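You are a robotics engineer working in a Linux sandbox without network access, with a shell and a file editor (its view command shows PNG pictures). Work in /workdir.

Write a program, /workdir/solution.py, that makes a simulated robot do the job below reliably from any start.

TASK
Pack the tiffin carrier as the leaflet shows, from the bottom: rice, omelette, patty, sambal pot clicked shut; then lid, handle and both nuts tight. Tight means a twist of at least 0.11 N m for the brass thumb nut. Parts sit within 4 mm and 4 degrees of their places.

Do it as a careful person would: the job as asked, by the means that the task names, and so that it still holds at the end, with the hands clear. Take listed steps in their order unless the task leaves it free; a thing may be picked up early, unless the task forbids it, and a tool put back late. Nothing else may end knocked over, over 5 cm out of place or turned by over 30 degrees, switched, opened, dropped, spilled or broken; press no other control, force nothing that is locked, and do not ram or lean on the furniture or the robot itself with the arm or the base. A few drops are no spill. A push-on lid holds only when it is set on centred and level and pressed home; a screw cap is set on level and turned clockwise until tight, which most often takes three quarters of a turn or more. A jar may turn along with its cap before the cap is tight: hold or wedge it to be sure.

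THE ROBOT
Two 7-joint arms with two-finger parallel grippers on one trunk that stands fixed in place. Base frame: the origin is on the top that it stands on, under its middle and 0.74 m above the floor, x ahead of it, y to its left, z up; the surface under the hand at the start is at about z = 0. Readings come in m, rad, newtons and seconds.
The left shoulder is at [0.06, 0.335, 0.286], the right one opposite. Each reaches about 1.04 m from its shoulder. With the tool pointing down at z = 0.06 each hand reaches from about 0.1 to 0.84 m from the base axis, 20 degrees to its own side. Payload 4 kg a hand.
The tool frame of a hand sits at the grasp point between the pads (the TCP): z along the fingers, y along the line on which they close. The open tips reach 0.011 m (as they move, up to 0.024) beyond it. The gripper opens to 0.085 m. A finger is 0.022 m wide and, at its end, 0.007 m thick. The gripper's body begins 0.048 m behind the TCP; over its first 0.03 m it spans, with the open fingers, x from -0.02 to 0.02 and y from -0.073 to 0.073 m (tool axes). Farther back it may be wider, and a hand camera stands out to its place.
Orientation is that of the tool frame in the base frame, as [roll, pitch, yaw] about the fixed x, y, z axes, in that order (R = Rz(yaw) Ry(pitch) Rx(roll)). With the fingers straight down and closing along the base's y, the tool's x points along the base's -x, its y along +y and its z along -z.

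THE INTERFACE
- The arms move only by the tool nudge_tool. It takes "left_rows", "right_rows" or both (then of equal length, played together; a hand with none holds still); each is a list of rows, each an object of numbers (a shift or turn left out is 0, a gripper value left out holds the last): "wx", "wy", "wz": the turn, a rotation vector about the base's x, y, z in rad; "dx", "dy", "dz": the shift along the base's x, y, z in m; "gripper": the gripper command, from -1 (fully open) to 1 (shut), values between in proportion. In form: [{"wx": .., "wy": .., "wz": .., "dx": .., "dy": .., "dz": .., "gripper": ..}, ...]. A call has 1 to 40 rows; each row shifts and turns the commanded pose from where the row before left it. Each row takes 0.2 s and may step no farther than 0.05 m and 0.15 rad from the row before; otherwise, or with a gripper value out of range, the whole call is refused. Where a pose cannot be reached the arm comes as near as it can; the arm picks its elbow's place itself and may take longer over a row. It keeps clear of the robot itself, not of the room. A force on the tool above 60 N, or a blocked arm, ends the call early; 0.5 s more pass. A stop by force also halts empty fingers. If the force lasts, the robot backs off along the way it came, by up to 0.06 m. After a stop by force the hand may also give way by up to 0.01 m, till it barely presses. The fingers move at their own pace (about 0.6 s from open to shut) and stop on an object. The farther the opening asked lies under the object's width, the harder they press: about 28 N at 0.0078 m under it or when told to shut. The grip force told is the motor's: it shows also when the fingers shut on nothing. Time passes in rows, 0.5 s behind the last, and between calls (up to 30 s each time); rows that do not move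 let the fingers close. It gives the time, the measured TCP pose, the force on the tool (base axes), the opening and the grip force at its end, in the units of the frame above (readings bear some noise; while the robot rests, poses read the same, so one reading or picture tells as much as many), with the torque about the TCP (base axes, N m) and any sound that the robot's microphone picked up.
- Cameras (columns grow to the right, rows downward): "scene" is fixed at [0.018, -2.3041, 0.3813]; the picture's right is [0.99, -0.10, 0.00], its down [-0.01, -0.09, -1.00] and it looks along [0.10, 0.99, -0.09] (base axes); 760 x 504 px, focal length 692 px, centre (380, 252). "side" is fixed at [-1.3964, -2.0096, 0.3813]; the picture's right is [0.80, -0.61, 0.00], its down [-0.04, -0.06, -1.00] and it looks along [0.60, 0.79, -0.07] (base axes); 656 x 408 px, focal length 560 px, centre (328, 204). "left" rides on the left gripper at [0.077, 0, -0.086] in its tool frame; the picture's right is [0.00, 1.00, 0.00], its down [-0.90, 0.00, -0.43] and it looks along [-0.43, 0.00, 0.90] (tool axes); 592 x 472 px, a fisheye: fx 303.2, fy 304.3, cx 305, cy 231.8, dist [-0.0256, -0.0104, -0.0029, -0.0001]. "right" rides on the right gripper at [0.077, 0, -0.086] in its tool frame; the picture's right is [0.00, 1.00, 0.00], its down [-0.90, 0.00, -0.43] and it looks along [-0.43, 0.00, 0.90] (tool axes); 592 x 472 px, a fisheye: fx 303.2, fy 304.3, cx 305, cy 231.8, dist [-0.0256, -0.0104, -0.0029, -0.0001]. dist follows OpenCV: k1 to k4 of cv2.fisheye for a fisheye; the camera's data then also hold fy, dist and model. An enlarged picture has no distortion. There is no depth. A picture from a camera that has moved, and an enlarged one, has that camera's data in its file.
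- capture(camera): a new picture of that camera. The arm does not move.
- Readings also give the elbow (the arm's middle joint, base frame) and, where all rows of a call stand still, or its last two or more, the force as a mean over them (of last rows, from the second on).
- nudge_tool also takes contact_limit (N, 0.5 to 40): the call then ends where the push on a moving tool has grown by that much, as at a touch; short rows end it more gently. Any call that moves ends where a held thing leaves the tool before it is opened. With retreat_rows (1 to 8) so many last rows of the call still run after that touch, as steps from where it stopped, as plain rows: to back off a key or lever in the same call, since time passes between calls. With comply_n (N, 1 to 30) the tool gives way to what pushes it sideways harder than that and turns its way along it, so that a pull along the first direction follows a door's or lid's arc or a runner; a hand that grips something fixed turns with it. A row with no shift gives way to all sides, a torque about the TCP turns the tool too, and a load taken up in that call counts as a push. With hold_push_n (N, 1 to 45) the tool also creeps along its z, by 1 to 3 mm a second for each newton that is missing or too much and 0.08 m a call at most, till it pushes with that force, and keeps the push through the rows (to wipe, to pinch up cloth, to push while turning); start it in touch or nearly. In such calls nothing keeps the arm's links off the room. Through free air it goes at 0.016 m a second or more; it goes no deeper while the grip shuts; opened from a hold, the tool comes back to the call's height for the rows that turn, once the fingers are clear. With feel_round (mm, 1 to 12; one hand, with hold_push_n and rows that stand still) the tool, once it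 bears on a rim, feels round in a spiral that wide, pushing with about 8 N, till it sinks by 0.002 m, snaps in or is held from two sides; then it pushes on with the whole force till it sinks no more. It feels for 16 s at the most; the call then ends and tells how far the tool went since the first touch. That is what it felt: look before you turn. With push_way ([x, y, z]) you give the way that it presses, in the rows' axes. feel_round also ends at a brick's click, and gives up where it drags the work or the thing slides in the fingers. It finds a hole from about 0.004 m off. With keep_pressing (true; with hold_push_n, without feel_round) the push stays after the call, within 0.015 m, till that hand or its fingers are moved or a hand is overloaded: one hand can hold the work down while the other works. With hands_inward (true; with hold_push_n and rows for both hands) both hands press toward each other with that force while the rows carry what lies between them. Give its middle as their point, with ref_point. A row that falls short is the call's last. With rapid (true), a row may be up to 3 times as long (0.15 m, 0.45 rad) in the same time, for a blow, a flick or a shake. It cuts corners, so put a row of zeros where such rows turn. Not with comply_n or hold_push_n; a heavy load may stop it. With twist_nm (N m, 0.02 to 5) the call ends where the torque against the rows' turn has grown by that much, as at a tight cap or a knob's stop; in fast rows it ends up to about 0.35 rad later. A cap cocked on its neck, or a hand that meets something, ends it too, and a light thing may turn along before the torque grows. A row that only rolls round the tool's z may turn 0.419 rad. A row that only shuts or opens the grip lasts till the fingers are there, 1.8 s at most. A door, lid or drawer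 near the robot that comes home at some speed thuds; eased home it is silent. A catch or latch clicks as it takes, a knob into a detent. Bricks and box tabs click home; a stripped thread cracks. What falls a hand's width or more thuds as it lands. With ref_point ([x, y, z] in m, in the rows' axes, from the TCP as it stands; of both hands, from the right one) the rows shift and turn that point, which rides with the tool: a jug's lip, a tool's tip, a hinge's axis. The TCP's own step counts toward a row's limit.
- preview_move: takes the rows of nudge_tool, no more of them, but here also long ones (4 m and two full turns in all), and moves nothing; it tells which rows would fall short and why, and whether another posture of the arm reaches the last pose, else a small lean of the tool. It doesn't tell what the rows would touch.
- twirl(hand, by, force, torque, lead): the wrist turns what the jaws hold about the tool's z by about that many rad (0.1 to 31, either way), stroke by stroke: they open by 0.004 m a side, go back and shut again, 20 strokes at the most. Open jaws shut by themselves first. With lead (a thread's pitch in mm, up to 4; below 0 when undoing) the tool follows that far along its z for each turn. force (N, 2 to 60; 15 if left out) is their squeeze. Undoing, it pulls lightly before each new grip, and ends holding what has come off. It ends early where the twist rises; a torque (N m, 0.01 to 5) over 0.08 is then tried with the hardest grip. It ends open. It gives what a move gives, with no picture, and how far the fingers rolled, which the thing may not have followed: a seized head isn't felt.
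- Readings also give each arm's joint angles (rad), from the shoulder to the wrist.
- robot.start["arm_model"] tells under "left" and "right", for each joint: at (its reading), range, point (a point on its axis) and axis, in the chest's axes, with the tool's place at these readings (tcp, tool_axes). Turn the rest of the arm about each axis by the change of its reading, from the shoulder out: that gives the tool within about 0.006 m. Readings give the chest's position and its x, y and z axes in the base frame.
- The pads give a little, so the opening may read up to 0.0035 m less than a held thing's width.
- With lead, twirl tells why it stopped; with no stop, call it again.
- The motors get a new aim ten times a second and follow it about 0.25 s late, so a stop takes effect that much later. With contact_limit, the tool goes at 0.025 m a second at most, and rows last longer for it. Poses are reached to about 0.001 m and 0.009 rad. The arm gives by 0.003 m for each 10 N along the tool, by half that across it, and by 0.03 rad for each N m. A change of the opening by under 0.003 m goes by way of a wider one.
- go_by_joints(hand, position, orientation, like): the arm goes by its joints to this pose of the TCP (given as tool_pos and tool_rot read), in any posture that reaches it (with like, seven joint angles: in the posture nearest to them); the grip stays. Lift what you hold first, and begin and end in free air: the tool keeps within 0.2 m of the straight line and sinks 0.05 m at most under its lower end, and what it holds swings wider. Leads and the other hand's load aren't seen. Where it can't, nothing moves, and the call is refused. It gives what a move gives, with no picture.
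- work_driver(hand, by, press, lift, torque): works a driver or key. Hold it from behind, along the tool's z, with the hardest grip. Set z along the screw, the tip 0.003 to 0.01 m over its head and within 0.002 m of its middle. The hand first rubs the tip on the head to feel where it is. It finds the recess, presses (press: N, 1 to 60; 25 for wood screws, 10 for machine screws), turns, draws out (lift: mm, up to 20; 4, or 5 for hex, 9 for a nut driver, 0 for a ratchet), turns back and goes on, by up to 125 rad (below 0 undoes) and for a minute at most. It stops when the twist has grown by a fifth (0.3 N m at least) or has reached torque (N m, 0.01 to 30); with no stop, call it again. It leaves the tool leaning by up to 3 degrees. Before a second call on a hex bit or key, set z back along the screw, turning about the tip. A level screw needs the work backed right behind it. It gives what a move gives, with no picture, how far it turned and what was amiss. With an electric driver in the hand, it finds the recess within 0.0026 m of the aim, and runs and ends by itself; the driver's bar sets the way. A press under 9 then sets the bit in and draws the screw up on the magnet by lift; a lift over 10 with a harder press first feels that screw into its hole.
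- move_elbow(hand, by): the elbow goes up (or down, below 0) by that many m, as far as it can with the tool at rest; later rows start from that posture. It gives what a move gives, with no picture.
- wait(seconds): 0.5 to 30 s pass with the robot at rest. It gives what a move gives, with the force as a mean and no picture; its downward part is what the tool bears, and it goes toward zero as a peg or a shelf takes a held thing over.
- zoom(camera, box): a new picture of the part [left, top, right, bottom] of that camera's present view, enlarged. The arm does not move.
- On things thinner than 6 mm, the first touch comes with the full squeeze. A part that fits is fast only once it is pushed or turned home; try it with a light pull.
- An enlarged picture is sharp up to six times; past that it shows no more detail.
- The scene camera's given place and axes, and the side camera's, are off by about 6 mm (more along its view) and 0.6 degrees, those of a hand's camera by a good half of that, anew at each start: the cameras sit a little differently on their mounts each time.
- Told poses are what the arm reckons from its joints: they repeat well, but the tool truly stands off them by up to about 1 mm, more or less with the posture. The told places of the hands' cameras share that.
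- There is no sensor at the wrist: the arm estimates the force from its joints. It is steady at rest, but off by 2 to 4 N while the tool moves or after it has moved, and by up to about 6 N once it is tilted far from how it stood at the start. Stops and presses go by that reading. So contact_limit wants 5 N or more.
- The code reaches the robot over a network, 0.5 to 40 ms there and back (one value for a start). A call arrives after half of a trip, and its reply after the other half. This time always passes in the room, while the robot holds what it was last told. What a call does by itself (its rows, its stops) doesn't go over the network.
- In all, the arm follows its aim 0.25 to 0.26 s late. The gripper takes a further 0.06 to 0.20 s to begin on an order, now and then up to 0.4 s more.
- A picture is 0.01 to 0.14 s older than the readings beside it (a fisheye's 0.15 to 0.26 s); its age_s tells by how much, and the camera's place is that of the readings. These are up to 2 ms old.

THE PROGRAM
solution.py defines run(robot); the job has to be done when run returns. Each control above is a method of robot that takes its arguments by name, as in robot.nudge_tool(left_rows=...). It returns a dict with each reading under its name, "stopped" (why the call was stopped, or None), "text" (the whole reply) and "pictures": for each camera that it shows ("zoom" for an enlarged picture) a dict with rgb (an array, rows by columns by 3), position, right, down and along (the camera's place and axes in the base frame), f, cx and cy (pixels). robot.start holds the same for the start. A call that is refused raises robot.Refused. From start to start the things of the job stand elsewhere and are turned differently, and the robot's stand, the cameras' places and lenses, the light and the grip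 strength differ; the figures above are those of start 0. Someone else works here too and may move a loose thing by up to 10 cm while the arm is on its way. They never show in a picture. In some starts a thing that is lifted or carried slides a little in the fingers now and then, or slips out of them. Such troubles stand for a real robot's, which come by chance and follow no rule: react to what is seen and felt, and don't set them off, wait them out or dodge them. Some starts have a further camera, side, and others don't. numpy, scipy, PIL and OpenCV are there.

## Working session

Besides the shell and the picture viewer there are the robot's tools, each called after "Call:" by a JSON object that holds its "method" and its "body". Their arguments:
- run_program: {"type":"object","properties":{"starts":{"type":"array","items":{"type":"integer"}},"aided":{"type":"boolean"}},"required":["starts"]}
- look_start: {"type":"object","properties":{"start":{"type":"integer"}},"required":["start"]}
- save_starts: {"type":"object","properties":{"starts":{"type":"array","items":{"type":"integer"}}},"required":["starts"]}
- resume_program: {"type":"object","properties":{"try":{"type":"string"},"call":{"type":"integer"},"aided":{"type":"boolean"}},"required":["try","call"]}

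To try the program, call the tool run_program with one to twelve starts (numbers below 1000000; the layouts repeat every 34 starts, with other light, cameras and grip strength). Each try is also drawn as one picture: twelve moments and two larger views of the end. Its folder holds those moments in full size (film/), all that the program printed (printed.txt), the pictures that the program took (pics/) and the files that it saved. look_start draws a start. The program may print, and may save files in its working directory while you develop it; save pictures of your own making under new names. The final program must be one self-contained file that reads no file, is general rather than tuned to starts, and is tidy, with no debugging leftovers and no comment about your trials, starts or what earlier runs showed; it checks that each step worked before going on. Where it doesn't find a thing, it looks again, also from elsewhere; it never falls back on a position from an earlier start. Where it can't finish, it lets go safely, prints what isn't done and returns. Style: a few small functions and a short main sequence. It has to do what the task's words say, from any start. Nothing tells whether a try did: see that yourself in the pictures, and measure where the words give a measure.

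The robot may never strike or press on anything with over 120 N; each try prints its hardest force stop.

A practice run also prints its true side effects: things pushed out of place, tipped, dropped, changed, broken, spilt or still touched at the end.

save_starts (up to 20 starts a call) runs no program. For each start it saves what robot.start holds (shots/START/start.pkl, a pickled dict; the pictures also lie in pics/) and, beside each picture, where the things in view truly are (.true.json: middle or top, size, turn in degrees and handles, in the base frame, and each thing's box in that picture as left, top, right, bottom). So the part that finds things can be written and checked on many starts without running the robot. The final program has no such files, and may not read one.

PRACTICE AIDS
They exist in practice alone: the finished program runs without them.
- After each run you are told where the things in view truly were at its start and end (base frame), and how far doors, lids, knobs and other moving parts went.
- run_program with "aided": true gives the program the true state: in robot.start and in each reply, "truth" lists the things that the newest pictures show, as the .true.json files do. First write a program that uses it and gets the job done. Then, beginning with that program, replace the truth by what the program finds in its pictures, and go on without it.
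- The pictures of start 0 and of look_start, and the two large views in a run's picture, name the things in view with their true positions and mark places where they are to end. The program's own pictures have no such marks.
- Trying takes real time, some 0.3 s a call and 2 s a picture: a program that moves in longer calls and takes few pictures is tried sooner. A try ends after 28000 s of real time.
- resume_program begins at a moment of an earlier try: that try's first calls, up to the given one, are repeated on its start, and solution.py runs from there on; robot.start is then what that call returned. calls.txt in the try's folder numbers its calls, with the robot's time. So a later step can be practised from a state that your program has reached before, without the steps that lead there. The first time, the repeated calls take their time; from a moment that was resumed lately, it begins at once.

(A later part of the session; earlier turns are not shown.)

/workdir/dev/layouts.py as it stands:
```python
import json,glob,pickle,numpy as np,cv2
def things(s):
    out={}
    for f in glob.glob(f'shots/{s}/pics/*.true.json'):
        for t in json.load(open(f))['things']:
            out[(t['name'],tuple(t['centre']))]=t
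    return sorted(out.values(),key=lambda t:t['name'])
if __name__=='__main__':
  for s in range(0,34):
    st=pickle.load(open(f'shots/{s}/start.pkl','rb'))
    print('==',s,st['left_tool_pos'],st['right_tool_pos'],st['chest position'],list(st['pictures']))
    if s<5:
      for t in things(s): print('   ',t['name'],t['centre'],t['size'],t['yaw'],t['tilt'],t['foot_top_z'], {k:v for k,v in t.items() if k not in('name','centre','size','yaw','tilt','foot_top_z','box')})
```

```bash
cd /workdir; cat src/70_plan.py src/75_handle.py
```

```text
# ---------------------------------------------------------------- choosing grips and ways

TRAVEL_HEIGHT, SIGHT_GAP = 0.33, 0.025
WIDE_GAP, NARROW_GAP = 0.016, 0.009     # by how much the fingers open wider than a part
BACK = shift(z=-0.05)                   # from a grip to where the fingers are clear
CORNERS = np.indices((2, 2, 2)).reshape(3, -1).T


def hold_on(kind, pitch=0.0, along=0.0, side=0, angle=0.0):
    """A tool pose in a part's frame, leaning about the line on which the fingers close."""
    tips = kind.tips * MM + 0.004 * abs(np.sin(pitch))
    return (turn(z=angle) @ shift(along, side * 0.053, tips) @ turn(y=pitch)
            @ shift(-0.007 * np.sign(pitch), 0, tip_reach(kind.span * MM)) @ FINGERS_DOWN)


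def plain_holds(kind):
    """Holds that suit the carrier. A tin is pinched by its wall, a little away from the ear on the camera's side."""
    return [hold_on(kind, side=side, angle=-0.21 * side) for side in ((1, -1) if kind is TIN else (0,))]


def odd_holds(kind, place):
    """Holds for a part in an awkward place, each with the hold that stands in for it when setting the part down."""
    if kind in SMALL and lean(place) > 1.0:
        deep = shift(z=tip_reach(kind.span * MM) - 0.004) @ FINGERS_DOWN
        return [(shift(z=0.01) @ turn(y=sign * pitch) @ deep,
                 shift(z=0.0118) @ turn(y=sign * np.pi / 4) @ shift(z=tip_reach(kind.span * MM)) @ FINGERS_DOWN)
                for pitch in (0.8, 1.0, 1.2) for sign in (1, -1)]
    pitches = (0, 0.2, -0.2, 0.4, -0.4, 0.6, -0.6, 0.78, -0.78)
    if kind is TIN:
        holds = [hold_on(kind, pitch, 0, side, angle)
                 for pitch in pitches[:5] for side in (1, -1) for angle in (1.1, 0.55, 0, -0.55, -1.1)]
    elif kind is HANDLE:
        holds = [hold_on(kind, pitch, along) for pitch in pitches for along in (0, 0.04, -0.04, 0.062, -0.062)]
    else:
        holds = [hold_on(kind, pitch) for pitch in pitches]
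        holds += [hold_on(kind, along=along) for along in (0.005, -0.005, 0.01, -0.01) if kind in FILLINGS]
    return [(kind.flip @ hold if is_upside_down(place) else hold, hold) for hold in holds]


def is_for_handover(hold):
    """Whether the fingers come straight from a part's underside."""
    return hold[2, 2] > 0.99


def spins(kind):
    return [turn(z=angle) for angle in np.arange(0, 360, 10 if kind.is_round else 180) * np.pi / 180]


def aligned(kind, place, hold, tool):
    """The grip on a part that is turned most nearly as this tool pose."""
    angle = heading(inverse(place) @ tool @ inverse(hold))
    return place @ turn(z=angle if kind.is_round else np.pi * np.round(angle / np.pi)) @ hold


def load_box(kind, hold):
    points = apply(inverse(hold), kind.cloud)
    return np.array([[points.min(axis=0), points.max(axis=0)]])


class Planner:
    """Judges tool poses for one part among the things that stand round it."""

    def __init__(self, scene, part=None):
        self.scene, self.part = scene, part

    @cached_property
    def points(self):
        others = [other.cloud for other in self.scene.loose if other is not self.part]
        return np.vstack([*self.scene.fixtures(), self.scene.carrier(), *others])

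    @property
    def opening(self):
        return NARROW_GAP if self.scene.is_hemmed_in(self.part) else WIDE_GAP

    def room(self, tool, boxes):
        """The free space round boxes that ride with the tool."""
        corners = apply(tool, boxes[:, CORNERS, np.arange(3)].reshape(-1, 3))
        to_walls = WORKTOP_HALF - apply(inverse(self.scene.board), corners)[:, :2]
        to_ground = corners[:, 2] - self.scene.ground(corners, 2 * MM)
        return min(clearance(tool, boxes, self.points), to_walls.min() - 0.005, 6 * to_ground.min())

    def can_reach(self, arm, tool):
        """Whether the arm gets to a pose, well clear of its own post and of the other arm at its berth."""
        if arm.posture(tool) is None:
            return False
        berth = pose(self.scene.berth(-arm.side)) @ FINGERS_DOWN
        own, other = skeleton(arm.shoulder, tool), np.vstack(skeleton(arm.shoulder * (1, -1, 1), berth))
        return (gap(tool, berth) > 0.24 and cdist(np.vstack(own), other).min() > 0.135
                and clearance(tool, hand_boxes(OPEN), np.vstack([own[0], other])) > 0.08)

    def aloft(self, arm, tool):
        """A pose over this one from which the arm can swing: within reach and away from the walls."""
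        lifted = at_height(tool, max(TRAVEL_HEIGHT, tool[2, 3]))
        for spot in (lifted, plumb(lifted)):
            wrist = arm.wrist(spot)
            spare = np.sqrt((LONGEST - 0.015) ** 2 - wrist[2] ** 2) / np.linalg.norm(wrist[:2]) - 1
            spot = shift(*wrist[:2] * min(spare, 0)) @ spot
            excess = np.maximum(apply(inverse(self.scene.board), spot[:3, 3])[:2] + 0.15 - WORKTOP_HALF, 0)
            spot = pose(-self.scene.board[:3, :2] @ excess) @ spot
            if arm.posture(spot) is not None:
                break
        return spot

    def way_up(self, arm, tool):
        """From a working pose straight up as far as the arm goes, then to where it can swing."""
        steps = (at_height(tool, height) for height in np.arange(TRAVEL_HEIGHT, tool[2, 3], -0.015))
        return next((step for step in steps if arm.posture(step) is not None), tool), self.aloft(arm, tool)

    def way_round(self, arm, goal):
        """The poses that keep the arm drawn in and ahead of the trunk through a wide swing, and then the goal."""
        if (joints := arm.posture(goal)) is None:
            return [goal]
        start, end = (arm.bearing(arm.tool), arm.reading("joint angles")[6]), (arm.bearing(goal), joints[6])
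        foot = pose((*arm.shoulder[:2], goal[2, 3]))
        return [self.aloft(arm, foot @ turn(z=np.clip(bearing, -0.8, 0.8)) @ shift(0.42)
                           @ turn(z=np.pi - arm.side * roll) @ FINGERS_DOWN)
                for bearing, roll in np.linspace(start, end, int(abs(end[0] - start[0]) / 0.7) + 2)[1:-1]] + [goal]

    def merit(self, arm, tool, hold, opening, lowest=0.15):
        """Free space on the way to a pose, less a little for drawbacks; minus infinity if the pose won't do."""
        if lean(tool) > 0.95 or tool[2, 2] > 0 or not self.can_reach(arm, tool):
            return -np.inf
        kind, hand = self.part.kind, hand_boxes(self.part.kind.span * MM + opening)
        room = self.room(tool, hand)
        raised, aloft = self.way_up(arm, tool @ BACK)
        if room < 0.002 or raised[2, 3] < lowest or not (self.can_reach(arm, raised) and self.can_reach(arm, aloft)):
            return -np.inf
        room = min(room, self.room(tool @ BACK, hand))
        for spot in (raised, (raised + aloft) / 2):
            room = min(room, self.room(spot, hand), clearance(spot, load_box(kind, hold), self.points))
        failures = sum(gap(tool, bad) < 0.1 and np.linalg.norm(difference(tool, bad)[3:]) < 0.35
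                       for bad in self.scene.mishaps)
        drawbacks = 0.002 * abs(arm.posture(tool)[6]) + 0.01 * lean(tool) + 0.006 * failures
        return min(room, 0.015) - drawbacks if room > 0.002 else -np.inf

    def options(self, arm, place, hold, opening, lowest=0.15):
        """The usable tool poses for a part at a place, the best first."""
        tools = [place @ spin @ hold for spin in spins(self.part.kind)]
        found = [(tool, self.merit(arm, tool, hold, opening, lowest)) for tool in tools]
        return sorted((option for option in found if option[1] > -np.inf), key=lambda option: -option[1])

    def vantage(self, arm, tool, boxes, targets):
        """The tool pose shifted so that its camera sees all these points, from as nearly overhead as can be."""
        overhead = np.mean(targets, axis=0) - (tool @ arm.mount)[:3, 3]
        for offset in sorted(lattice((140, 140, 0), 10), key=np.linalg.norm):
            spot = shift(*(overhead + offset)[:2]) @ tool
            sight = View(arm.lens, spot @ arm.mount, spot, np.delete(boxes, (10, 11), axis=0))
            if sight.shows(targets).all() and self.can_reach(arm, spot) and self.room(spot, boxes) > 0.012:
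                return spot
        return None

    def seating(self, arm, hold):
        """The best tool pose for the part's seat, the poses from which to sight the carrier first, and its merit."""
        kind, tips = self.part.kind, self.scene.rod_tips()
        height = tips[0][2] + SIGHT_GAP + hold[2, 3]
        boxes = np.vstack([hand_boxes(kind.span * MM), load_box(kind, hold)])
        for tool, merit in self.options(arm, self.scene.seat, hold, NARROW_GAP, height)[:5]:
            over = at_height(tool, height)
            sights = [over] if kind in FILLINGS else [self.vantage(arm, over, boxes, tip + lattice((14, 14, 0), 14))
                                                      for tip in tips]
            if all(sight is not None for sight in sights):
                return tool, sights, merit
        return None

    def picks(self, arm, hold):
        return [(tool, merit - 0.05 * max(np.linalg.norm(arm.wrist(tool)) - 0.5, 0))
                for tool, merit in self.options(arm, self.part.place, hold, self.opening)[:1]]

    def free_spot(self, arm, hold, next_arm):
        """A tool pose that sets the part down on a clear flat spot, handy for the next arm."""
        kind = self.part.kind
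        size, foot = np.linalg.norm(kind.cloud[:, :2], axis=1).max(), (kind.radius + kind.length) * MM
        spots = apply(self.scene.board, lattice((260, 520, 0), 20))
        spots = spots[self.scene.ground(spots, foot + 0.02) == self.scene.ground(spots, -foot)]
        to_edges = np.min(WORKTOP_HALF - abs(apply(inverse(self.scene.board), spots)[:, :2]), axis=1)
        clear = np.minimum(KDTree(self.points[:, :2]).query(spots[:, :2])[0], to_edges - 0.05) - size
        strain = sum(np.abs(np.linalg.norm(spots[:, :2] - each.shoulder[:2], axis=1) - 0.42) for each in (arm, next_arm))
        distance = np.linalg.norm(spots - self.part.middle, axis=1)
        for index in np.argsort(0.15 * strain + 0.08 * distance - np.minimum(clear, 0.07))[:40]:
            for yaw in np.arange(1 if kind.is_round else 4) * np.pi / 4 if clear[index] > 0.01 else ():
                place = self.scene.lying(kind, spots[index], yaw)
                found = self.options(arm, place, hold, WIDE_GAP)
                if found and any(self.options(next_arm, place, plain, WIDE_GAP) for plain in plain_holds(kind)):
                    return found[0][0]
        return None

    def plan(self, arms):
        """An arm, a hold and the tool's pose at the part; and a spot to set it down, if one hold won't do it all."""
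        kind = self.part.kind
        placers = [(arm, hold, found[2]) for arm in arms for hold in plain_holds(kind) if (found := self.seating(arm, hold))]
        direct = [((arm, hold, tool, None), min(merit, seating + 0.008))
                  for arm, hold, seating in placers for tool, merit in self.picks(arm, hold)]
        if direct:
            return best(direct)[0]
        relayed = [((arm, hold, tool, stand_in), merit) for hold, stand_in in odd_holds(kind, self.part.place)
                   for arm in arms for tool, merit in self.picks(arm, hold)]
        for (arm, hold, tool, stand_in), _ in sorted(relayed, key=lambda option: -option[1]):
            setter = arms[arm is arms[0]] if is_for_handover(hold) else arm
            for placer, _, _ in sorted(placers, key=lambda option: option[0] is not setter):
                if (spot := self.free_spot(setter, stand_in, placer)) is not None:
                    return arm, hold, tool, spot
        raise OutOfReach(f"there is no way to take hold of the {kind.name}")


# ---------------------------------------------------------------- looking closely, gripping, fastening

OVERSHOOT, SEAT_TOLERANCE = 0.006, 0.005
TIGHT = 0.16


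def close_view(arm, part, margin):
    view = arm.look(part.middle, part.size + margin)
    return view.smoothed(part.middle, 0.0025) if part.kind.is_soft else view


def reaches(kind):
    return (2, 1.5, 1, 1) if kind.is_soft else (2, 1.5, 1, 0.7, 0.5)


def locate(arm, kind, guesses, span=9, screens=()):
    """The pose of a resting part within so many mm of the guesses; one that is not upright needs better proof."""
    view = close_view(arm, Part(kind, guesses[0]), span * MM)
    view = replace(view, screens=[*view.screens, *screens])

    def attempt(low, high, give):
        group = [guess for guess in guesses if low < guess[2, 2] <= high]
        slack = (3, 3, 2, 8, 8, 0) if give else (3, 3, 0.7, 1.5, 1.5, 0 if kind.is_round else 4)
        return search([view], kind.outline, group, lattice((span, span, 0), 1), slack, reaches(kind)) if group else (None, 0)

    found, overturned, tipped = attempt(0.93, 2, kind is NUT), attempt(-2, -0.93, kind is NUT), attempt(-0.93, 0.93, True)
    if overturned[1] > min(found[1] + 0.05, 0.65):
        found = overturned
    place, score = tipped if tipped[1] > found[1] + 0.12 else found
    if score < kind.proof:
        raise Missing(f"the {kind.name} is not where it was")
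    return place


def locate_rod(arm, sight, tip):
    arm.move(sight)
    for span in (8, 20):
        place, score = search([arm.look(tip, (span + 12) * MM)], tip_outline, [pose(tip)],
                              lattice((span, span, 0), 0.3), (2, 2, 0.5, 0, 0, 0), (0.5, 0.4, 0.3, 0.2), tries=4)
        if score > 0.4:
            return place[:3, 3]
    raise Missing("the carrier is not where it was")


def check_grip(arm, kind):
    if not arm.is_holding or abs(arm.width - kind.span * MM) > (0.006 if kind.is_soft else 0.0025):
        raise Missing(f"the fingers have no proper hold on the {kind.name}")


def hold_seen(arm, kind, hold):
    """How the part really sits between the fingers."""
    place = arm.tool @ inverse(hold)
    view = close_view(arm, Part(kind, place), 0.008)
    check_grip(arm, kind)
    guesses = [arm.tool @ turn(y=pitch) @ inverse(hold) @ turn(z=yaw)
               for pitch in ((0,) if kind.is_soft else (0, 0.05, -0.05, 0.1, -0.1))
               for yaw in ((0,) if kind.is_round else (0, 0.04, -0.04))]
    slack = (2, 0.5, 2, 0, 0, 0) if kind.is_soft else (2, 0.5, 2, 1, 2, 0 if kind.is_round else 2)
    near = fit([view], kind.outline, place, slack, (3, *reaches(kind)))
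    far = search([view], kind.outline, guesses, lattice((6, 0, 8), 1) @ arm.tool[:3, :3].T, slack, reaches(kind))
    place, score = far if far[1] > near[1] + 0.03 else near
    if score < 0.3:
        raise Trouble(f"the {kind.name} does not show between the fingers")
    return inverse(place) @ arm.tool


def move_in(arm, grip):
    """Brings the open fingers round a part, along their own direction."""
    arm.settle(grip @ BACK)
    arm.move(grip, 0.005, contact_limit=9)
    arm.settle(grip)


def squeeze(arm, kind):
    """Grips a hard part fully, and food just firmly enough to carry it."""
    for width in kind.span * MM - np.arange(0.0018, 0.008, 0.0005) if kind.is_soft else ():
        arm.set_grip(width + 0.0052)
        arm.set_grip(width)
        if arm.reading("grip_force") > 3.0:
            break
    if not kind.is_soft:
        arm.set_grip(0.0)
    check_grip(arm, kind)


def lower(arm, kind, goal):
    """Brings the held part down to its rest, food without pressing it."""
    if kind.is_soft:
        arm.move(shift(z=0.0015) @ goal, 0.005)
    else:
        arm.feel(shift(z=-OVERSHOOT) @ goal)
    if kind in FILLINGS:
        arm.settle(at_height(goal, arm.tool[2, 3]))


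def line_up(arm, kind, hold, tool, place, height):
    """Brings the held part exactly over a place, its foot at this height; returns the hold and the goal."""
    arm.move(at_height(tool, height + hold[2, 3]), 0.008, contact_limit=9)
    hold = hold_seen(arm, kind, hold)
    tool = aligned(kind, place, hold, tool)
    if lean(tool) > 0.3:
        raise Trouble(f"the {kind.name} has turned in the fingers")
    arm.settle(at_height(tool, height + hold[2, 3]))
    return hold, tool


def thread(arm, kind, hold):
    """Lets the rods into the holes, and sees that they have not pushed the part askew."""
    arm.feel(shift(z=-0.011) @ arm.tool)
    change = difference(inverse(hold_seen(arm, kind, hold)), inverse(hold))
    if np.linalg.norm(change[3:5]) > 0.06:
        raise Trouble(f"the {kind.name} has caught on a rod")


def click_shut(arm):
    """Presses the pot lid home, feeling for the rim if it does not click at once."""
    arm.nudge(np.zeros(6), 6, hold_push_n=20, may_stop=True)
    if "snap" not in arm.sounds:
        arm.nudge(np.zeros(6), 6, hold_push_n=25, feel_round=3, may_stop=True)
    if "snap" not in arm.sounds:
        raise Trouble("the pot lid did not click")


def screw_down(arm):
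    """Turns the nut between the fingers, a stroke at a time, until it takes the full twist."""
    stop = None
    for _ in range(20):
        arm.roll_to(-1.5)
        arm.settle(plumb(arm.tool))
        if stop := arm.act("twirl", may_stop=True, hand=arm.hand, by=2.8, force=20, torque=TIGHT, lead=1.0):
            break
    if "torque asked for" not in str(stop):
        raise Trouble(f"the nut did not tighten: {stop or 'it turns freely'}")
```

```bash
cd /workdir; cat src/80_job.py
```

```text
# ---------------------------------------------------------------- the job

PLAINEST_FIRST = [TIN, LID, HANDLE, OMELETTE, PATTY, POT, NUT, FRAME, RICE, POT_LID]
MEETING = shift(0.42, 0, 0.4) @ turn(y=-0.3)
ATTEMPTS = 8


@dataclass
class Load:
    """A part in a hand: the tool's pose in the part's frame, and where the tool took it up."""
    arm: Arm
    part: Part
    hold: np.ndarray
    origin: np.ndarray


class Job:
    def __init__(self, robot):
        self.arms = [Arm(robot, hand) for hand in HANDS]
        self.scene = Scene(find_board([arm.view(arm.lens) for arm in self.arms]))
        self.load = None
        self.lookout = None     # the arm, part and pose of a trip to the carrier that is not yet finished

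    # ---- moving about

    def other(self, arm):
        return self.arms[arm is self.arms[0]]

    def station(self, arm, point):
        """A pose high over the worktop, with the camera on the inner side."""
        return Planner(self.scene).aloft(arm, pose(point) @ turn(z=arm.side * np.pi / 2) @ FINGERS_DOWN)

    def travel(self, arm, goal):
        """Rises into free air and swings to a pose there."""
        planner = Planner(self.scene)
        for tool in planner.way_up(arm, arm.tool):
            arm.move(tool)
        for tool in planner.way_round(arm, goal):
            arm.swing(tool)

    def park(self, arm):
        spot = self.station(arm, self.scene.berth(arm.side))
        if gap(arm.tool, spot) > 0.02 or arm.tool[2, 3] < TRAVEL_HEIGHT:
            self.travel(arm, spot)

    def park_both(self):
        for arm in self.arms:
            self.park(arm)

    def go_to(self, arm, tool, width=None):
        """Clears the other arm away, swings over a pose and comes down to it."""
        self.park(self.other(arm))
        if np.any(abs(difference(tool, arm.tool)) > 20 * GRAIN):
            raised, aloft = Planner(self.scene).way_up(arm, tool)
            self.travel(arm, aloft)
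            arm.move(raised, 0.012)
        arm.move(tool, 0.012, width=width)
        if width is not None and abs(arm.width - width) > 0.002:
            arm.set_grip(width)

    # ---- finding the things

    def calibrate(self):
        for arm in self.arms:
            arm.calibrate()

    def overview(self, x, y):
        views, (left, right) = [], self.arms
        for arm, reach in ((right, 0.44), (left, 0.14), (left, 0.36), (right, 0.16)):
            self.travel(arm, self.station(arm, apply(self.scene.board, (x, arm.side * (reach + y), 0.41))))
            views.append(arm.look())
        return views

    def survey(self):
        """Looks over the whole worktop, and again from elsewhere while anything is missing."""
        scene, views = self.scene, []
        kinds = sorted(scene.to_pack + [FRAME] * (not scene.stack), key=PLAINEST_FIRST.index)
        for x, y in ((0.02, 0), (-0.06, 0.06)):
            views += self.overview(x, y)
            scene.board = fit(views, board_outline, scene.board, (10, 10, 0, 0, 0, 2), (6, 4, 3, 2))[0]
            scene.leaflet = find_leaflet(views, scene.board)
            if scene.stack:
                scene.frame.place = scene.find_carrier(views)
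            parts = scene.find(kinds, views)
            if len(parts) == len(kinds) and not scene.misses:
                break
        scene.loose = [part for part in parts if part.kind is not FRAME]
        scene.frame = next((part for part in parts if part.kind is FRAME), scene.frame)
        if scene.frame is None:
            raise Trouble("the frame is not to be seen")

    def next_part(self):
        scene, kind = self.scene, self.scene.to_pack[0]
        parts = [part for part in scene.loose if part.kind is kind]
        if not parts:
            raise Trouble(f"the {kind.name} is not to be seen")
        occupied = [scene.tin_round(part) for part in scene.loose]
        return min(parts, key=lambda part: (not scene.is_on_carrier(part), part in occupied,
                                            apply(inverse(scene.board), part.middle)[1] < 0, part.middle[0]))

    def sight_carrier(self, sights):
        """Measures where the carrier stands: by what a filling is to rest on, or else by the tips of the rods."""
        scene, load = self.scene, self.load
        if load.part.kind in FILLINGS:
            base, place = scene.stack[-1].kind, scene.frame.place @ scene.stack[-1].place
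            load.arm.move(sights[0])
            found = locate(load.arm, base, [place], screens=load_box(load.part.kind, load.hold))
            scene.follow([place[:3, 3]], [found[:3, 3]])
        else:
            tips = scene.rod_tips()
            scene.follow(tips, [locate_rod(load.arm, sight, tip) for sight, tip in zip(sights, tips)])

    # ---- carrying the things

    def grasp(self, arm, part, hold, tool):
        """Finds a part again from close by and grips it; False if it takes a new plan."""
        planner = Planner(self.scene, part)
        self.go_to(arm, tool @ BACK, part.kind.span * MM + planner.opening)
        part.place = locate(arm, part.kind, self.scene.postures(part))
        grip = aligned(part.kind, part.place, hold, tool)
        if np.any(abs(difference(grip, tool)) > 25 * GRAIN) or planner.merit(arm, grip, hold, planner.opening) == -np.inf:
            return False
        move_in(arm, grip)
        squeeze(arm, part.kind)
        return True

    def lift(self, arm, part, hold):
        self.load = Load(arm, part, hold, arm.tool)
        for tool in (shift(z=0.012) @ arm.tool, arm.tool @ BACK):
            arm.move(tool, 0.01)
        check_grip(arm, part.kind)

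    def release(self):
        load, self.load = self.load, None
        load.part.place = load.arm.tool @ inverse(load.hold)
        load.arm.set_grip(load.part.kind.span * MM + NARROW_GAP)
        load.arm.move(load.arm.tool @ BACK, 0.015)

    def set_down(self, spot):
        arm, part = self.load.arm, self.load.part
        self.go_to(arm, shift(z=0.05) @ spot @ BACK)
        if not any(arm.feel(tool, 0.008) for tool in (spot @ BACK, shift(z=0.012) @ spot)):
            lower(arm, part.kind, spot)
        self.release()
        part.place = self.scene.resting(part.kind, part.middle, heading(part.place))[0]

    def hand_over(self, spot):
        """Turns the held part over: the other hand takes it from the far side, with its fingers crosswise."""
        load, kind = self.load, self.load.part.kind
        giver, taker, hold = load.arm, self.other(load.arm), hold_on(kind)
        self.travel(giver, MEETING @ turn(x=giver.side * np.pi / 2))
        place = giver.tool @ inverse(hold_seen(giver, kind, load.hold))
        grip = aligned(kind, place, hold, MEETING @ turn(x=taker.side * np.pi / 2) @ turn(z=-taker.side * np.pi / 2))
        self.travel(taker, grip @ BACK @ BACK @ BACK)
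        taker.set_grip(kind.span * MM + WIDE_GAP)
        taker.move(grip @ BACK)
        move_in(taker, grip)
        squeeze(taker, kind)
        self.load = Load(taker, load.part, hold, spot)
        giver.set_grip(kind.span * MM + WIDE_GAP)
        for arm in (giver, taker):
            arm.move(arm.tool @ BACK @ BACK, 0.015)
        self.load.hold = hold_seen(taker, kind, hold)

    def fetch(self, part):
        """Takes a part in a hold that suits its seat, by way of a free spot if need be."""
        for _ in range(ATTEMPTS):
            try:
                arm, hold, tool, spot = Planner(self.scene, part).plan(self.arms)
                if not self.grasp(arm, part, hold, tool):
                    continue
            except Missing:
                self.scene.misses.append(replace(part))
                raise
            self.lift(arm, part, hold)
            if spot is None:
                return
            if is_for_handover(hold):
                self.hand_over(spot)
            self.set_down(spot)
        raise Trouble(f"the {part.kind.name} could not be taken up")

    def unpack(self, filling):
        """Moves the uppermost tin to the worktop, for the sake of a filling that lies out of reach in it."""
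        tin, self.lookout = self.scene.take_from_stack(), None
        inside = inverse(tin.place) @ filling.place
        self.fetch(tin)
        spot = Planner(self.scene, tin).free_spot(self.load.arm, self.load.hold, self.load.arm)
        if spot is None:
            raise Trouble("there is no free spot for the tin")
        self.set_down(spot)
        filling.place = tin.place @ inside

    def carry_over(self):
        """Brings the held part over the carrier and sights it; returns the tool's rough pose at the seat."""
        load, planner = self.load, Planner(self.scene, self.load.part)
        seating = planner.seating(load.arm, load.hold)
        if seating is None:
            raise Trouble(f"the {load.arm.hand} arm has no way to the carrier")
        tool, sights, _ = seating
        self.lookout = load.arm, load.part, at_height(tool, sights[0][2, 3])
        self.go_to(load.arm, planner.way_up(load.arm, sights[0])[0])
        load.hold = hold_seen(load.arm, load.part.kind, load.hold)
        self.sight_carrier(sights)
        return tool

    def mount(self, tool):
        """Lowers the held part onto its seat, lets go and looks where it sits."""
        load, seat, rod_top = self.load, self.scene.seat, self.scene.rod_tips()[0][2]
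        arm, kind = load.arm, load.part.kind
        first_touch = seat[2, 3] + 0.008 if kind.holes is None else rod_top - kind.holes * MM
        for height in (rod_top + SIGHT_GAP, first_touch + 0.004):
            load.hold, tool = line_up(arm, kind, load.hold, tool, seat, height)
        if kind in (TIN, HANDLE):
            thread(arm, kind, load.hold)
        lower(arm, kind, tool)
        if kind is POT_LID:
            click_shut(arm)
        elif abs(arm.tool[2, 3] - tool[2, 3]) > SEAT_TOLERANCE:
            raise Trouble(f"the {kind.name} does not come to its seat")
        self.release()
        load.part.place = locate(arm, kind, [at_height(load.part.place, seat[2, 3])])

    def tighten(self, nut):
        """Screws a nut down and sees that it has come to the handle."""
        arm, hold = self.lookout[0], hold_on(NUT)
        grip = aligned(NUT, upright(nut.place), hold, arm.tool)
        self.go_to(arm, grip @ BACK, NUT.span * MM + NARROW_GAP)
        move_in(arm, grip)
        screw_down(arm)
        start = at_height(plumb(arm.tool) @ inverse(hold), self.scene.seat[2, 3])
        arm.move(arm.tool @ BACK, 0.015)
        nut.place = locate(arm, NUT, down_the_thread(start))
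        if nut.place[2, 3] > start[2, 3] - 0.003:
            raise Trouble("the nut has seized above the handle")

    def is_seated(self, part):
        if part.kind is POT_LID:
            return self.scene.is_on_carrier(part) and any("snap" in arm.sounds for arm in self.arms)
        tolerance = 0.0025 if part.kind.holes is None else 0.004
        return gap(part.place, self.scene.seat) < tolerance and not is_upside_down(part.place)

    def pack_next(self):
        """Sets the next part on its seat, anew if it has fallen there, and tightens it if it is a nut."""
        part = self.next_part()
        for _ in range(ATTEMPTS):
            if self.is_seated(part) and not part.has_fallen:
                if part.kind is NUT:
                    self.tighten(part)
                self.scene.add_to_stack(part)
                self.lookout = None
                return
            part.has_fallen = False
            try:
                self.fetch(part)
            except OutOfReach:
                if self.lookout and part.kind in FILLINGS[:-1] and self.scene.is_on_carrier(part):
                    return self.unpack(part)
                raise
            self.mount(self.carry_over())
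        raise Trouble(f"the {part.kind.name} does not stay on its seat")

    # ---- when something goes wrong

    def let_go(self):
        """Frees fingers that grip anything but the load, and sets a load that is still held back on the worktop."""
        for arm in self.arms:
            arm.act("wait", seconds=0.5)
            is_carrier = self.load is not None and self.load.arm is arm
            if arm.is_holding != is_carrier:
                arm.set_grip(arm.width + NARROW_GAP)
                if is_carrier:
                    self.load.part.has_fallen, self.load = True, None
        if self.load:
            self.set_down(self.load.origin)

    def find_on_carrier(self):
        """Looks whether the part that was on its way there is on the carrier now."""
        (arm, part, tool), scene = self.lookout, self.scene
        self.go_to(arm, tool, OPEN)
        guesses = down_the_thread(scene.seat) if part.kind is NUT else either_way_up(part.kind, [scene.seat])
        try:
            place = locate(arm, part.kind, guesses, 24 if part.kind in FILLINGS else 5)
        except Missing:
            return False
        if part.kind in FILLINGS and gap(place, scene.seat) > (TIN_INSIDE - part.kind.radius) * MM:
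            return False
        part.place = place
        scene.loose = [other for other in scene.loose if other is not part] + [part]
        return True

    def recover(self):
        """Looks for the part on the carrier, unless such a look has just misled; else looks at everything anew."""
        self.let_go()
        misses = self.scene.misses
        was_misled = misses and self.scene.is_on_carrier(misses[-1]) and misses.pop()
        if was_misled or not (self.lookout and self.find_on_carrier()):
            self.park_both()
            self.survey()

    def insist(self, step):
        """Does a step; after any trouble it looks at everything anew and tries again."""
        for attempt in range(ATTEMPTS):
            try:
                if attempt:
                    self.recover()
                return step()
            except Trouble as trouble:
                print(f"Trouble: {trouble}")
                self.scene.mishaps += [arm.tool for arm in self.arms]
        raise Trouble("too many attempts")

    def withdraw(self):
        for step in (self.let_go, self.park_both):
            try:
                step()
            except Trouble as trouble:
                print(f"The hands may not be clear: {trouble}")


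def run(robot):
    job = Job(robot)
    try:
        job.insist(job.calibrate)
        job.insist(job.survey)
        for _ in range(2 * len(ORDER)):
            if job.scene.to_pack:
                job.insist(job.pack_next)
    except Trouble as trouble:
        print(f"Giving up: {trouble}")
    job.withdraw()
    rest = ", ".join(kind.name for kind in job.scene.to_pack)
    print(f"Not done: {rest}" if rest else "The carrier is packed and both nuts are tight.")
```

```bash
cd /workdir; ls runs | tail -30; cat dev/build.sh; cat dev/harness.py; cat dev/ex15.py; cat dev/show.py; cat dev/geo2.py
```

```text
013_start59
013_start62
014_start17
014_start2
015_start17
015_start2
016_start1
016_start11
016_start14
016_start16
016_start19
016_start21
016_start25
016_start27
016_start32
016_start4
016_start6
016_start8
017_start0
018_start0
019_start13
019_start2
019_start20
019_start26
019_start30
019_start5
020_start13
020_start2
020_start25
020_start30
#!/bin/bash
# build.sh experiment.py : src + harness + experiment
cd /workdir; cat src/*.py dev/harness.py "$@" > solution.py; python -m py_compile solution.py && wc -l solution.py

# ======== development harness
import pickle, sys, time, traceback
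np.set_printoptions(precision=2,suppress=True,linewidth=200)
NAMES={TIN:'enamel tin',LID:'enamel lid',OMELETTE:'spring onion omelette',NUT:'brass thumb nut',PATTY:'potato patty',POT:'sambal pot',RICE:'rice mound',POT_LID:'sambal pot lid',FRAME:'tiffin frame',HANDLE:'carrying handle'}
class Spy:
    def __init__(s,robot):
        s.r=robot; s.start=robot.start; s.Refused=robot.Refused; s.log=[]; s.last=robot.start; s.n=0; s.seen=[]
        s.keep('start',{},robot.start)
    def keep(s,name,k,r):
        e={a:b for a,b in r.items() if a!='pictures'}; e['wall']=time.time(); s.log.append((name,k,e)); s.seen=r.get('truth') or s.seen
        if 'left_tool_pos' in r: s.last=r
        if r.get('heard') or (r.get('stopped') and 'as much as was asked' not in r['stopped']): say('  !',name,r.get('heard',''),(r.get('stopped') or '')[:230])
    def __getattr__(s,name):
        f=getattr(s.r,name)
        def g(**k):
            s.n+=1
            try: r=f(**k)
            except s.Refused as e:
                s.log.append((name,k,{'refused':str(e)})); raise
            s.keep(name,k,r); return r
        return g
SPY=None; VIEWS=[]; NOTES=[]
def say(*a): print(f"[{SPY.n} {SPY.last['t']:.0f}s]" if SPY else '',*a,flush=True)
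def perr(p): return np.r_[p[:3,3]*1e3,np.degrees(Rotation.from_matrix(p[:3,:3]).as_rotvec())]
def tnear(kind,p):
    c=[t for t in SPY.seen if t['name']==NAMES[kind]]
    return min(c,key=lambda t:np.linalg.norm(np.array(t['centre'])-p)) if c else None
def versus(kind,place):
    m=Part(kind,place).middle; t=tnear(kind,m); s='at %s tilt %.1f'%(place[:3,3]*1e3,np.degrees(np.arccos(min(1,place[2,2]))))
    if t: s+=' | err %s foot %.0f tilt %s'%((m-t['centre'])[:2]*1e3,t['foot_top_z'][0]*1e3,t.get('tilt'))+('' if kind.is_round else ' dyaw %.1f'%((np.degrees(heading(place))-t['yaw']+90)%180-90))
    return s
def hook(owner,name,before=None,after=None):
    f=globals()[name] if owner is None else getattr(owner,name)
    def g(*a,**k):
        if before: before(*a,**k)
        try: r=f(*a,**k)
        except Missing:
            if name in('locate','locate_rod'): say('  MISSING',name,['%.2f'%n[3] for n in NOTES[-3:] if n[0]==SPY.n],SC[1][:3,3]*1e3)
            raise
        if after: after(r,*a,**k)
        return r
    if owner is None: globals()[name]=g
    else: setattr(owner,name,g)
SC=[0,None]
def _s(r,views,outline,guesses,*a,**k): SC[:]=r[1],r[0]; NOTES.append((SPY.n,guesses[0],r[0],r[1]))
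hook(None,'search',after=_s)
def _v(v,arm,*a,**k): VIEWS.append((SPY.n,SPY.seen,dict(v.picture,rgb=cv2.imencode('.png',v.picture['rgb'][...,::-1])[1]),v.camera,v.tool,v.screens,arm.hand,arm.mount))
hook(Arm,'look',after=_v)
hook(None,'locate',after=lambda r,arm,kind,g,*a,**k:say('  locate',kind.name,'%.2f'%[n[3] for n in NOTES[-3:] if n[2] is r][0],versus(kind,r),'moved %.1f'%(gap(r,g[0])*1e3)))
def _rod(r,arm,sight,tip):
    t=tnear(FRAME,tip); e=''
    if t:
        T=apply(pose((*t['centre'][:2],.23))@turn(z=np.radians(t['yaw'])),[(.066,0,0),(-.066,0,0)]); e=min(r-T,key=np.linalg.norm)*1e3
    say('  rod %.2f'%SC[0],(r-tip)*1e3,'err',e)
hook(None,'locate_rod',after=_rod)
hook(None,'hold_seen',after=lambda r,arm,kind,hold:say('  hold %.2f'%SC[0],perr(hold@inverse(r)),versus(kind,arm.tool@inverse(r)),'g %.1f'%arm.reading('grip_force')))
hook(None,'squeeze',after=lambda r,arm,kind:say('  squeeze w %.1f g %.1f'%(arm.width*1e3,arm.reading('grip_force'))))
hook(None,'lower',after=lambda r,arm,kind,goal:say('  lower %.1f'%((arm.tool[2,3]-goal[2,3])*1e3),'F',arm.reading('wrist_force'),'off',difference(arm.tool,goal)[:2]*1e3,'stop' if arm.readings['stopped'] else ''))
hook(Planner,'plan',after=lambda r,s,*a:say(' plan',s.part.kind.name,r[0].hand,'lean %.0f'%np.degrees(lean(r[2])),'relay' if r[3] is not None else ''))
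hook(Job,'pack_next',before=lambda s:say('PACK',s.scene.to_pack[0].name),)
hook(Scene,'add_to_stack',after=lambda r,s,p:say(' seated',perr(s.stack[-1].place)))
hook(Job,'find_on_carrier',after=lambda r,s:say(' on carrier?',r,'%.2f'%SC[0]))
hook(Job,'set_down',before=lambda s,spot:say(' set down',spot[:3,3]*1e3))
def _sv(r,s):
    say('survey',len(s.scene.loose),'board',perr(s.scene.board)[[0,1,5]],'frame',perr(s.scene.frame.place)[[0,1,5]])
hook(Job,'survey',after=_sv)
def _act(r,arm,control,*a,**k):
    if control=='twirl': say('  twirl',arm.tool[:3,3]*1e3,'lean %.1f'%np.degrees(lean(arm.tool)),'j7 %.2f'%arm.reading('joint angles')[6],arm.readings.get('fingers rolled'),arm.readings.get('strokes'))
hook(Arm,'act',after=_act)
_run=run
def run(robot):
    global SPY
    out=open('out.txt','w'); old=sys.stdout; sys.stdout=out; t0=time.time(); SPY=Spy(robot)
    try: globals().get('main',_run)(SPY)
    except Exception: traceback.print_exc(file=out); traceback.print_exc(file=old,limit=-1)
    sys.stdout=old; out.close(); L=open('out.txt').read().split('\n')
    print('real %.0f s, robot %.0f s, calls %d, cpu %.0f, seated %d'%(time.time()-t0,SPY.last['t'],SPY.n,time.process_time(),sum(' seated ' in l for l in L)),[l[9:60] for l in L if l.startswith(('Trouble','Not done','The hands'))][:4])
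    pickle.dump(SPY.log,open('spy.pkl','wb')); pickle.dump(VIEWS,open('views.pkl','wb')); pickle.dump(NOTES,open('notes.pkl','wb'))
DROPPED=set(); RNG=None; JOB=None
def _drop(arm,kind,goal):
    job=JOB; stage=len(job.scene.stack)
    if stage in DROPPED or gap(goal,job.scene.frame.place)>.08: return
    DROPPED.add(stage)
    if RNG.random()>{TIN:.35,NUT:.5}.get(kind,.8): return
    if kind.is_soft:
        a=RNG.uniform(0,7); r=RNG.choice([0,.017]); arm.move(at_height(arm.tool,.28),.01); arm.move(shift(r*np.cos(a),r*np.sin(a))@arm.tool)
    arm.set_grip(arm.width+.012)
    say('DROP',kind.name,'u 1',arm.tool[:3,3]*1e3)
    raise Trouble('dropped on purpose')
hook(None,'lower',before=_drop)
hook(Job,'unpack',before=lambda s,f:say('UNPACK'))
def main(robot):
    global RNG,JOB
    RNG=np.random.default_rng(int(abs(robot.start['left_tool_pos'][0])*1e6+robot.start['pictures']['left']['rgb'].sum())%2**31)
    _run(robot)
def _j(r,s,*a):
    global JOB; JOB=s
hook(Job,'calibrate',after=_j)
exec(open('dev/geo2.py').read())
ims=[]
for spec in sys.argv[2:]:
    run,kind,ns=spec.split(':'); ns=list(map(int,ns.split(','))); V=runviews(run,ns); N=notes(run)
    for n in ns:
        v=V[n]; im=draw(v,globals()[kind].outline,N[n][1],r=1.5) if kind and n in N else bgr(v); cv2.putText(im,f'{run[4:]} {n}'+(' %.2f'%N[n][2] if n in N else ''),(5,22),0,.7,(0,255,255),2); ims.append(im)
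mont(ims,int(sys.argv[1]),sc=min(1,1500/int(sys.argv[1])/600))
import sys,glob,pickle,json; sys.path.insert(0,'dev')
exec(''.join(open(f).read() for f in sorted(glob.glob('src/*.py'))))
np.set_printoptions(precision=2,suppress=True,linewidth=200)
def tpose(t): return pose(np.array(t['centre'])-[0,0,t['size'][2]/2])@turn(z=np.radians(t['yaw']))
def loadviews(run):
    out=[]
    for tag,t,p,cam,tool,w,hand,mount in pickle.load(open(f'runs/{run}/views.pkl','rb')):
        p=dict(p,rgb=cv2.imdecode(p['rgb'],1)[...,::-1].copy()); v=View(p,cam,tool,hand_boxes(w)[:10] if np.isscalar(w) else w); v.tag,v.t,v.hand,v.mount=tag,t,hand,mount; out.append(v)
    return out
def draw(view,outline,place,im=None,col=(255,0,255),sc=1,r=1):
    if im is None: im=cv2.resize(view.picture['rgb'][...,::-1],None,fx=sc,fy=sc,interpolation=cv2.INTER_CUBIC)
    e=outline(apply(inverse(place),view.eye)/MM); P=apply(place,e[:,:3]*MM); al=e[:,3:6]@place[:3,:3].T
    P=P+e[:,6:]*MM*unit(np.cross(P-view.eye,al)); ok=view.shows(P)
    for (u,v),o in zip((to_pixels(view.picture,view.camera,P)*sc-.5).clip(-9999,9999),ok):
        if o: cv2.circle(im,(int(u*16),int(v*16)),int(16*r),col,-1,cv2.LINE_AA,4)
    return im
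def mont(ims,cols,out='dev/a.png',sc=1):
    ims=[cv2.resize(i,None,fx=sc,fy=sc,interpolation=cv2.INTER_AREA) if sc!=1 else i for i in ims]
    H=max(i.shape[0] for i in ims);W=max(i.shape[1] for i in ims); M=np.zeros((-(-len(ims)//cols)*H,cols*W,3),np.uint8)
    for k,im in enumerate(ims): M[k//cols*H:k//cols*H+im.shape[0],k%cols*W:k%cols*W+im.shape[1]]=im
    cv2.imwrite(out,M)
bgr=lambda v:v.picture['rgb'][...,::-1].copy()
from scipy.optimize import least_squares
def shape_fit(groups,make,p0,sig,reaches=(4,3,2,1.2,.8,.5,.4,.3),wob=.3):
    """groups: list of (views, pose); make(p)->outline.  joint fit of the shape, poses and a small per-view shift"""
    keys=list(p0); x=np.array([p0[k] for k in keys],float); x0=x.copy(); S=np.array([sig.get(k,2) for k in keys])
    poses=[g[1].copy() for g in groups]; eyes={}
    for gi,(vs,_) in enumerate(groups):
        for v in vs: eyes.setdefault((gi,tuple(v.eye.round(4))),len(eyes))
    W=np.zeros((len(eyes),3)); n=len(x)+4*len(groups)+3*len(eyes)
    for reach in reaches:
        J=[];R=[];Wt=[]
        for gi,(vs,_) in enumerate(groups):
            for v in vs:
                ei=eyes[gi,tuple(v.eye.round(4))]; pl=shift(*W[ei]*MM)@poses[gi]; eye=apply(inverse(pl),v.eye)/MM
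                def pts(x):
                    e=make(dict(zip(keys,x)))(eye); P=apply(pl,e[:,:3]*MM); return P+e[:,6:]*MM*unit(np.cross(P-v.eye,e[:,3:6]@pl[:3,:3].T))
                P=pts(x); ok=v.shows(P); f=edge_offsets(v,make(dict(zip(keys,x))),pl,reach*MM)
                if not len(f): continue
                j=np.zeros((len(f),n))
                for k in range(len(x)):
                    for d in(1e-4,-1e-4):
                        y=x.copy(); y[k]+=d; Q=pts(y)
                        if Q.shape==P.shape: j[:,k]=np.sum((Q-P)[ok]*f[:,3:6],1)/d/MM; break
                o=len(x)+4*gi; j[:,o:o+3]=f[:,3:6]; j[:,o+3]=np.cross(f[:,:3]-pl[:3,3],f[:,3:6])[:,2]/.06
                o=len(x)+4*len(groups)+3*ei; j[:,o:o+3]=f[:,3:6]
                J.append(j);R.append(f[:,6]/MM);Wt.append(f[:,7])
        J=np.vstack(J);R=np.concatenate(R);Wt=np.concatenate(Wt); st=np.zeros(n)
        pri=np.r_[S,np.tile([5,5,1e-3,5],len(groups)),np.full(3*len(eyes),wob)]; pv=np.r_[x0-x,np.zeros(4*len(groups)),-W.ravel()]
        for sp in np.array([1,.7,.5,.35,.25])*reach:
            w=Wt/(1+((R-J@st)/sp)**2)**2/reach**2
            st=np.linalg.solve(J.T*w@J+np.diag(pri**-2.),J.T*w@R+pv/pri**2)
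        x+=st[:len(x)]
        for gi in range(len(groups)):
            d=st[len(x)+4*gi:][:4]; poses[gi]=shift(*d[:3]*MM)@poses[gi]@turn(z=d[3]/60)
        W+=st[len(x)+4*len(groups):].reshape(-1,3)
    res=R-J@st; print({k:round(float(a),2) for k,a in zip(keys,x)},'inl',np.mean(abs(res)<.2).round(2),'wob',W.std(0))
    for g,p in zip(groups,poses): print('  pose err',difference(p,g[1])[:3]*1e3,np.degrees(difference(p,g[1])[5]).round(2))
    return dict(zip(keys,x)),poses,lambda gi,v:shift(*W[eyes[gi,tuple(v.eye.round(4))]]*MM)@poses[gi]
def footpose(t):
    p=tpose(t); p[2,3]=t['foot_top_z'][0]; return p
ALL=lambda:[loadviews('006_start8'),loadviews('006_start13')]
def groups_of(runs,tag): return [([v for v in V if v.tag==tag],footpose([v for v in V if v.tag==tag][0].t)) for V in runs if any(v.tag==tag for v in V)]
from layouts import things
def startviews(s):
    st=pickle.load(open(f'shots/{s}/start.pkl','rb')); out=[]
    for h in HANDS:
        p=st['pictures'][h]; out.append(View(p,camera_pose(p),pose(st[h+'_tool_pos'],Rotation.from_euler('xyz',st[h+'_tool_rot']).as_matrix()),hand_boxes(st[h+'_width'])[:10]))
    return out
def truth_of(s):
    T=[t for t in things(s) if 'tilt' in t]; b=[t for t in T if 'board' in t['name']]
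    return T,(pose((*b[0]['centre'][:2],0))@turn(z=np.radians(b[0]['yaw']+90)) if b else None)
SURV=[0,2,9,11,15,17,18,21,26,30,33]
def loadspy(run):
    L=pickle.load(open(f'runs/{run}/spy.pkl','rb'))
    for n,k,e in L:
        for p in e.get('pictures',{}).values(): p['rgb']=cv2.imdecode(p['rgb'],1)[...,::-1].copy()
    return L
class Replay:
    Refused=RuntimeError
    def __init__(s,L): s.L=L; s.start=L[0][2]; s.i=0
    def __getattr__(s,name):
        def g(**k):
            s.i+=1; assert s.L[s.i][0]==name,(s.i,name,s.L[s.i][0]); return s.L[s.i][2]
        return g
NM={'enamel tin':TIN,'enamel lid':LID,'spring onion omelette':OMELETTE,'brass thumb nut':NUT,'potato patty':PATTY,'sambal pot':POT,'rice mound':RICE,'sambal pot lid':POT_LID,'tiffin frame':FRAME,'carrying handle':HANDLE}
def runviews(run,ns=None):
    out={}
    for n,t,p,cam,tool,w,hand,mount in pickle.load(open(f'runs/{run}/views.pkl','rb')):
        if ns is None or n in ns:
            p=dict(p,rgb=cv2.imdecode(p['rgb'],1)[...,::-1].copy()); v=View(p,cam,tool,w); v.n,v.t,v.hand,v.mount=n,t,hand,mount; out[n]=v
    return out
def notes(run): return {n:(g,r,s) for n,g,r,s in pickle.load(open(f'runs/{run}/notes.pkl','rb'))}
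```

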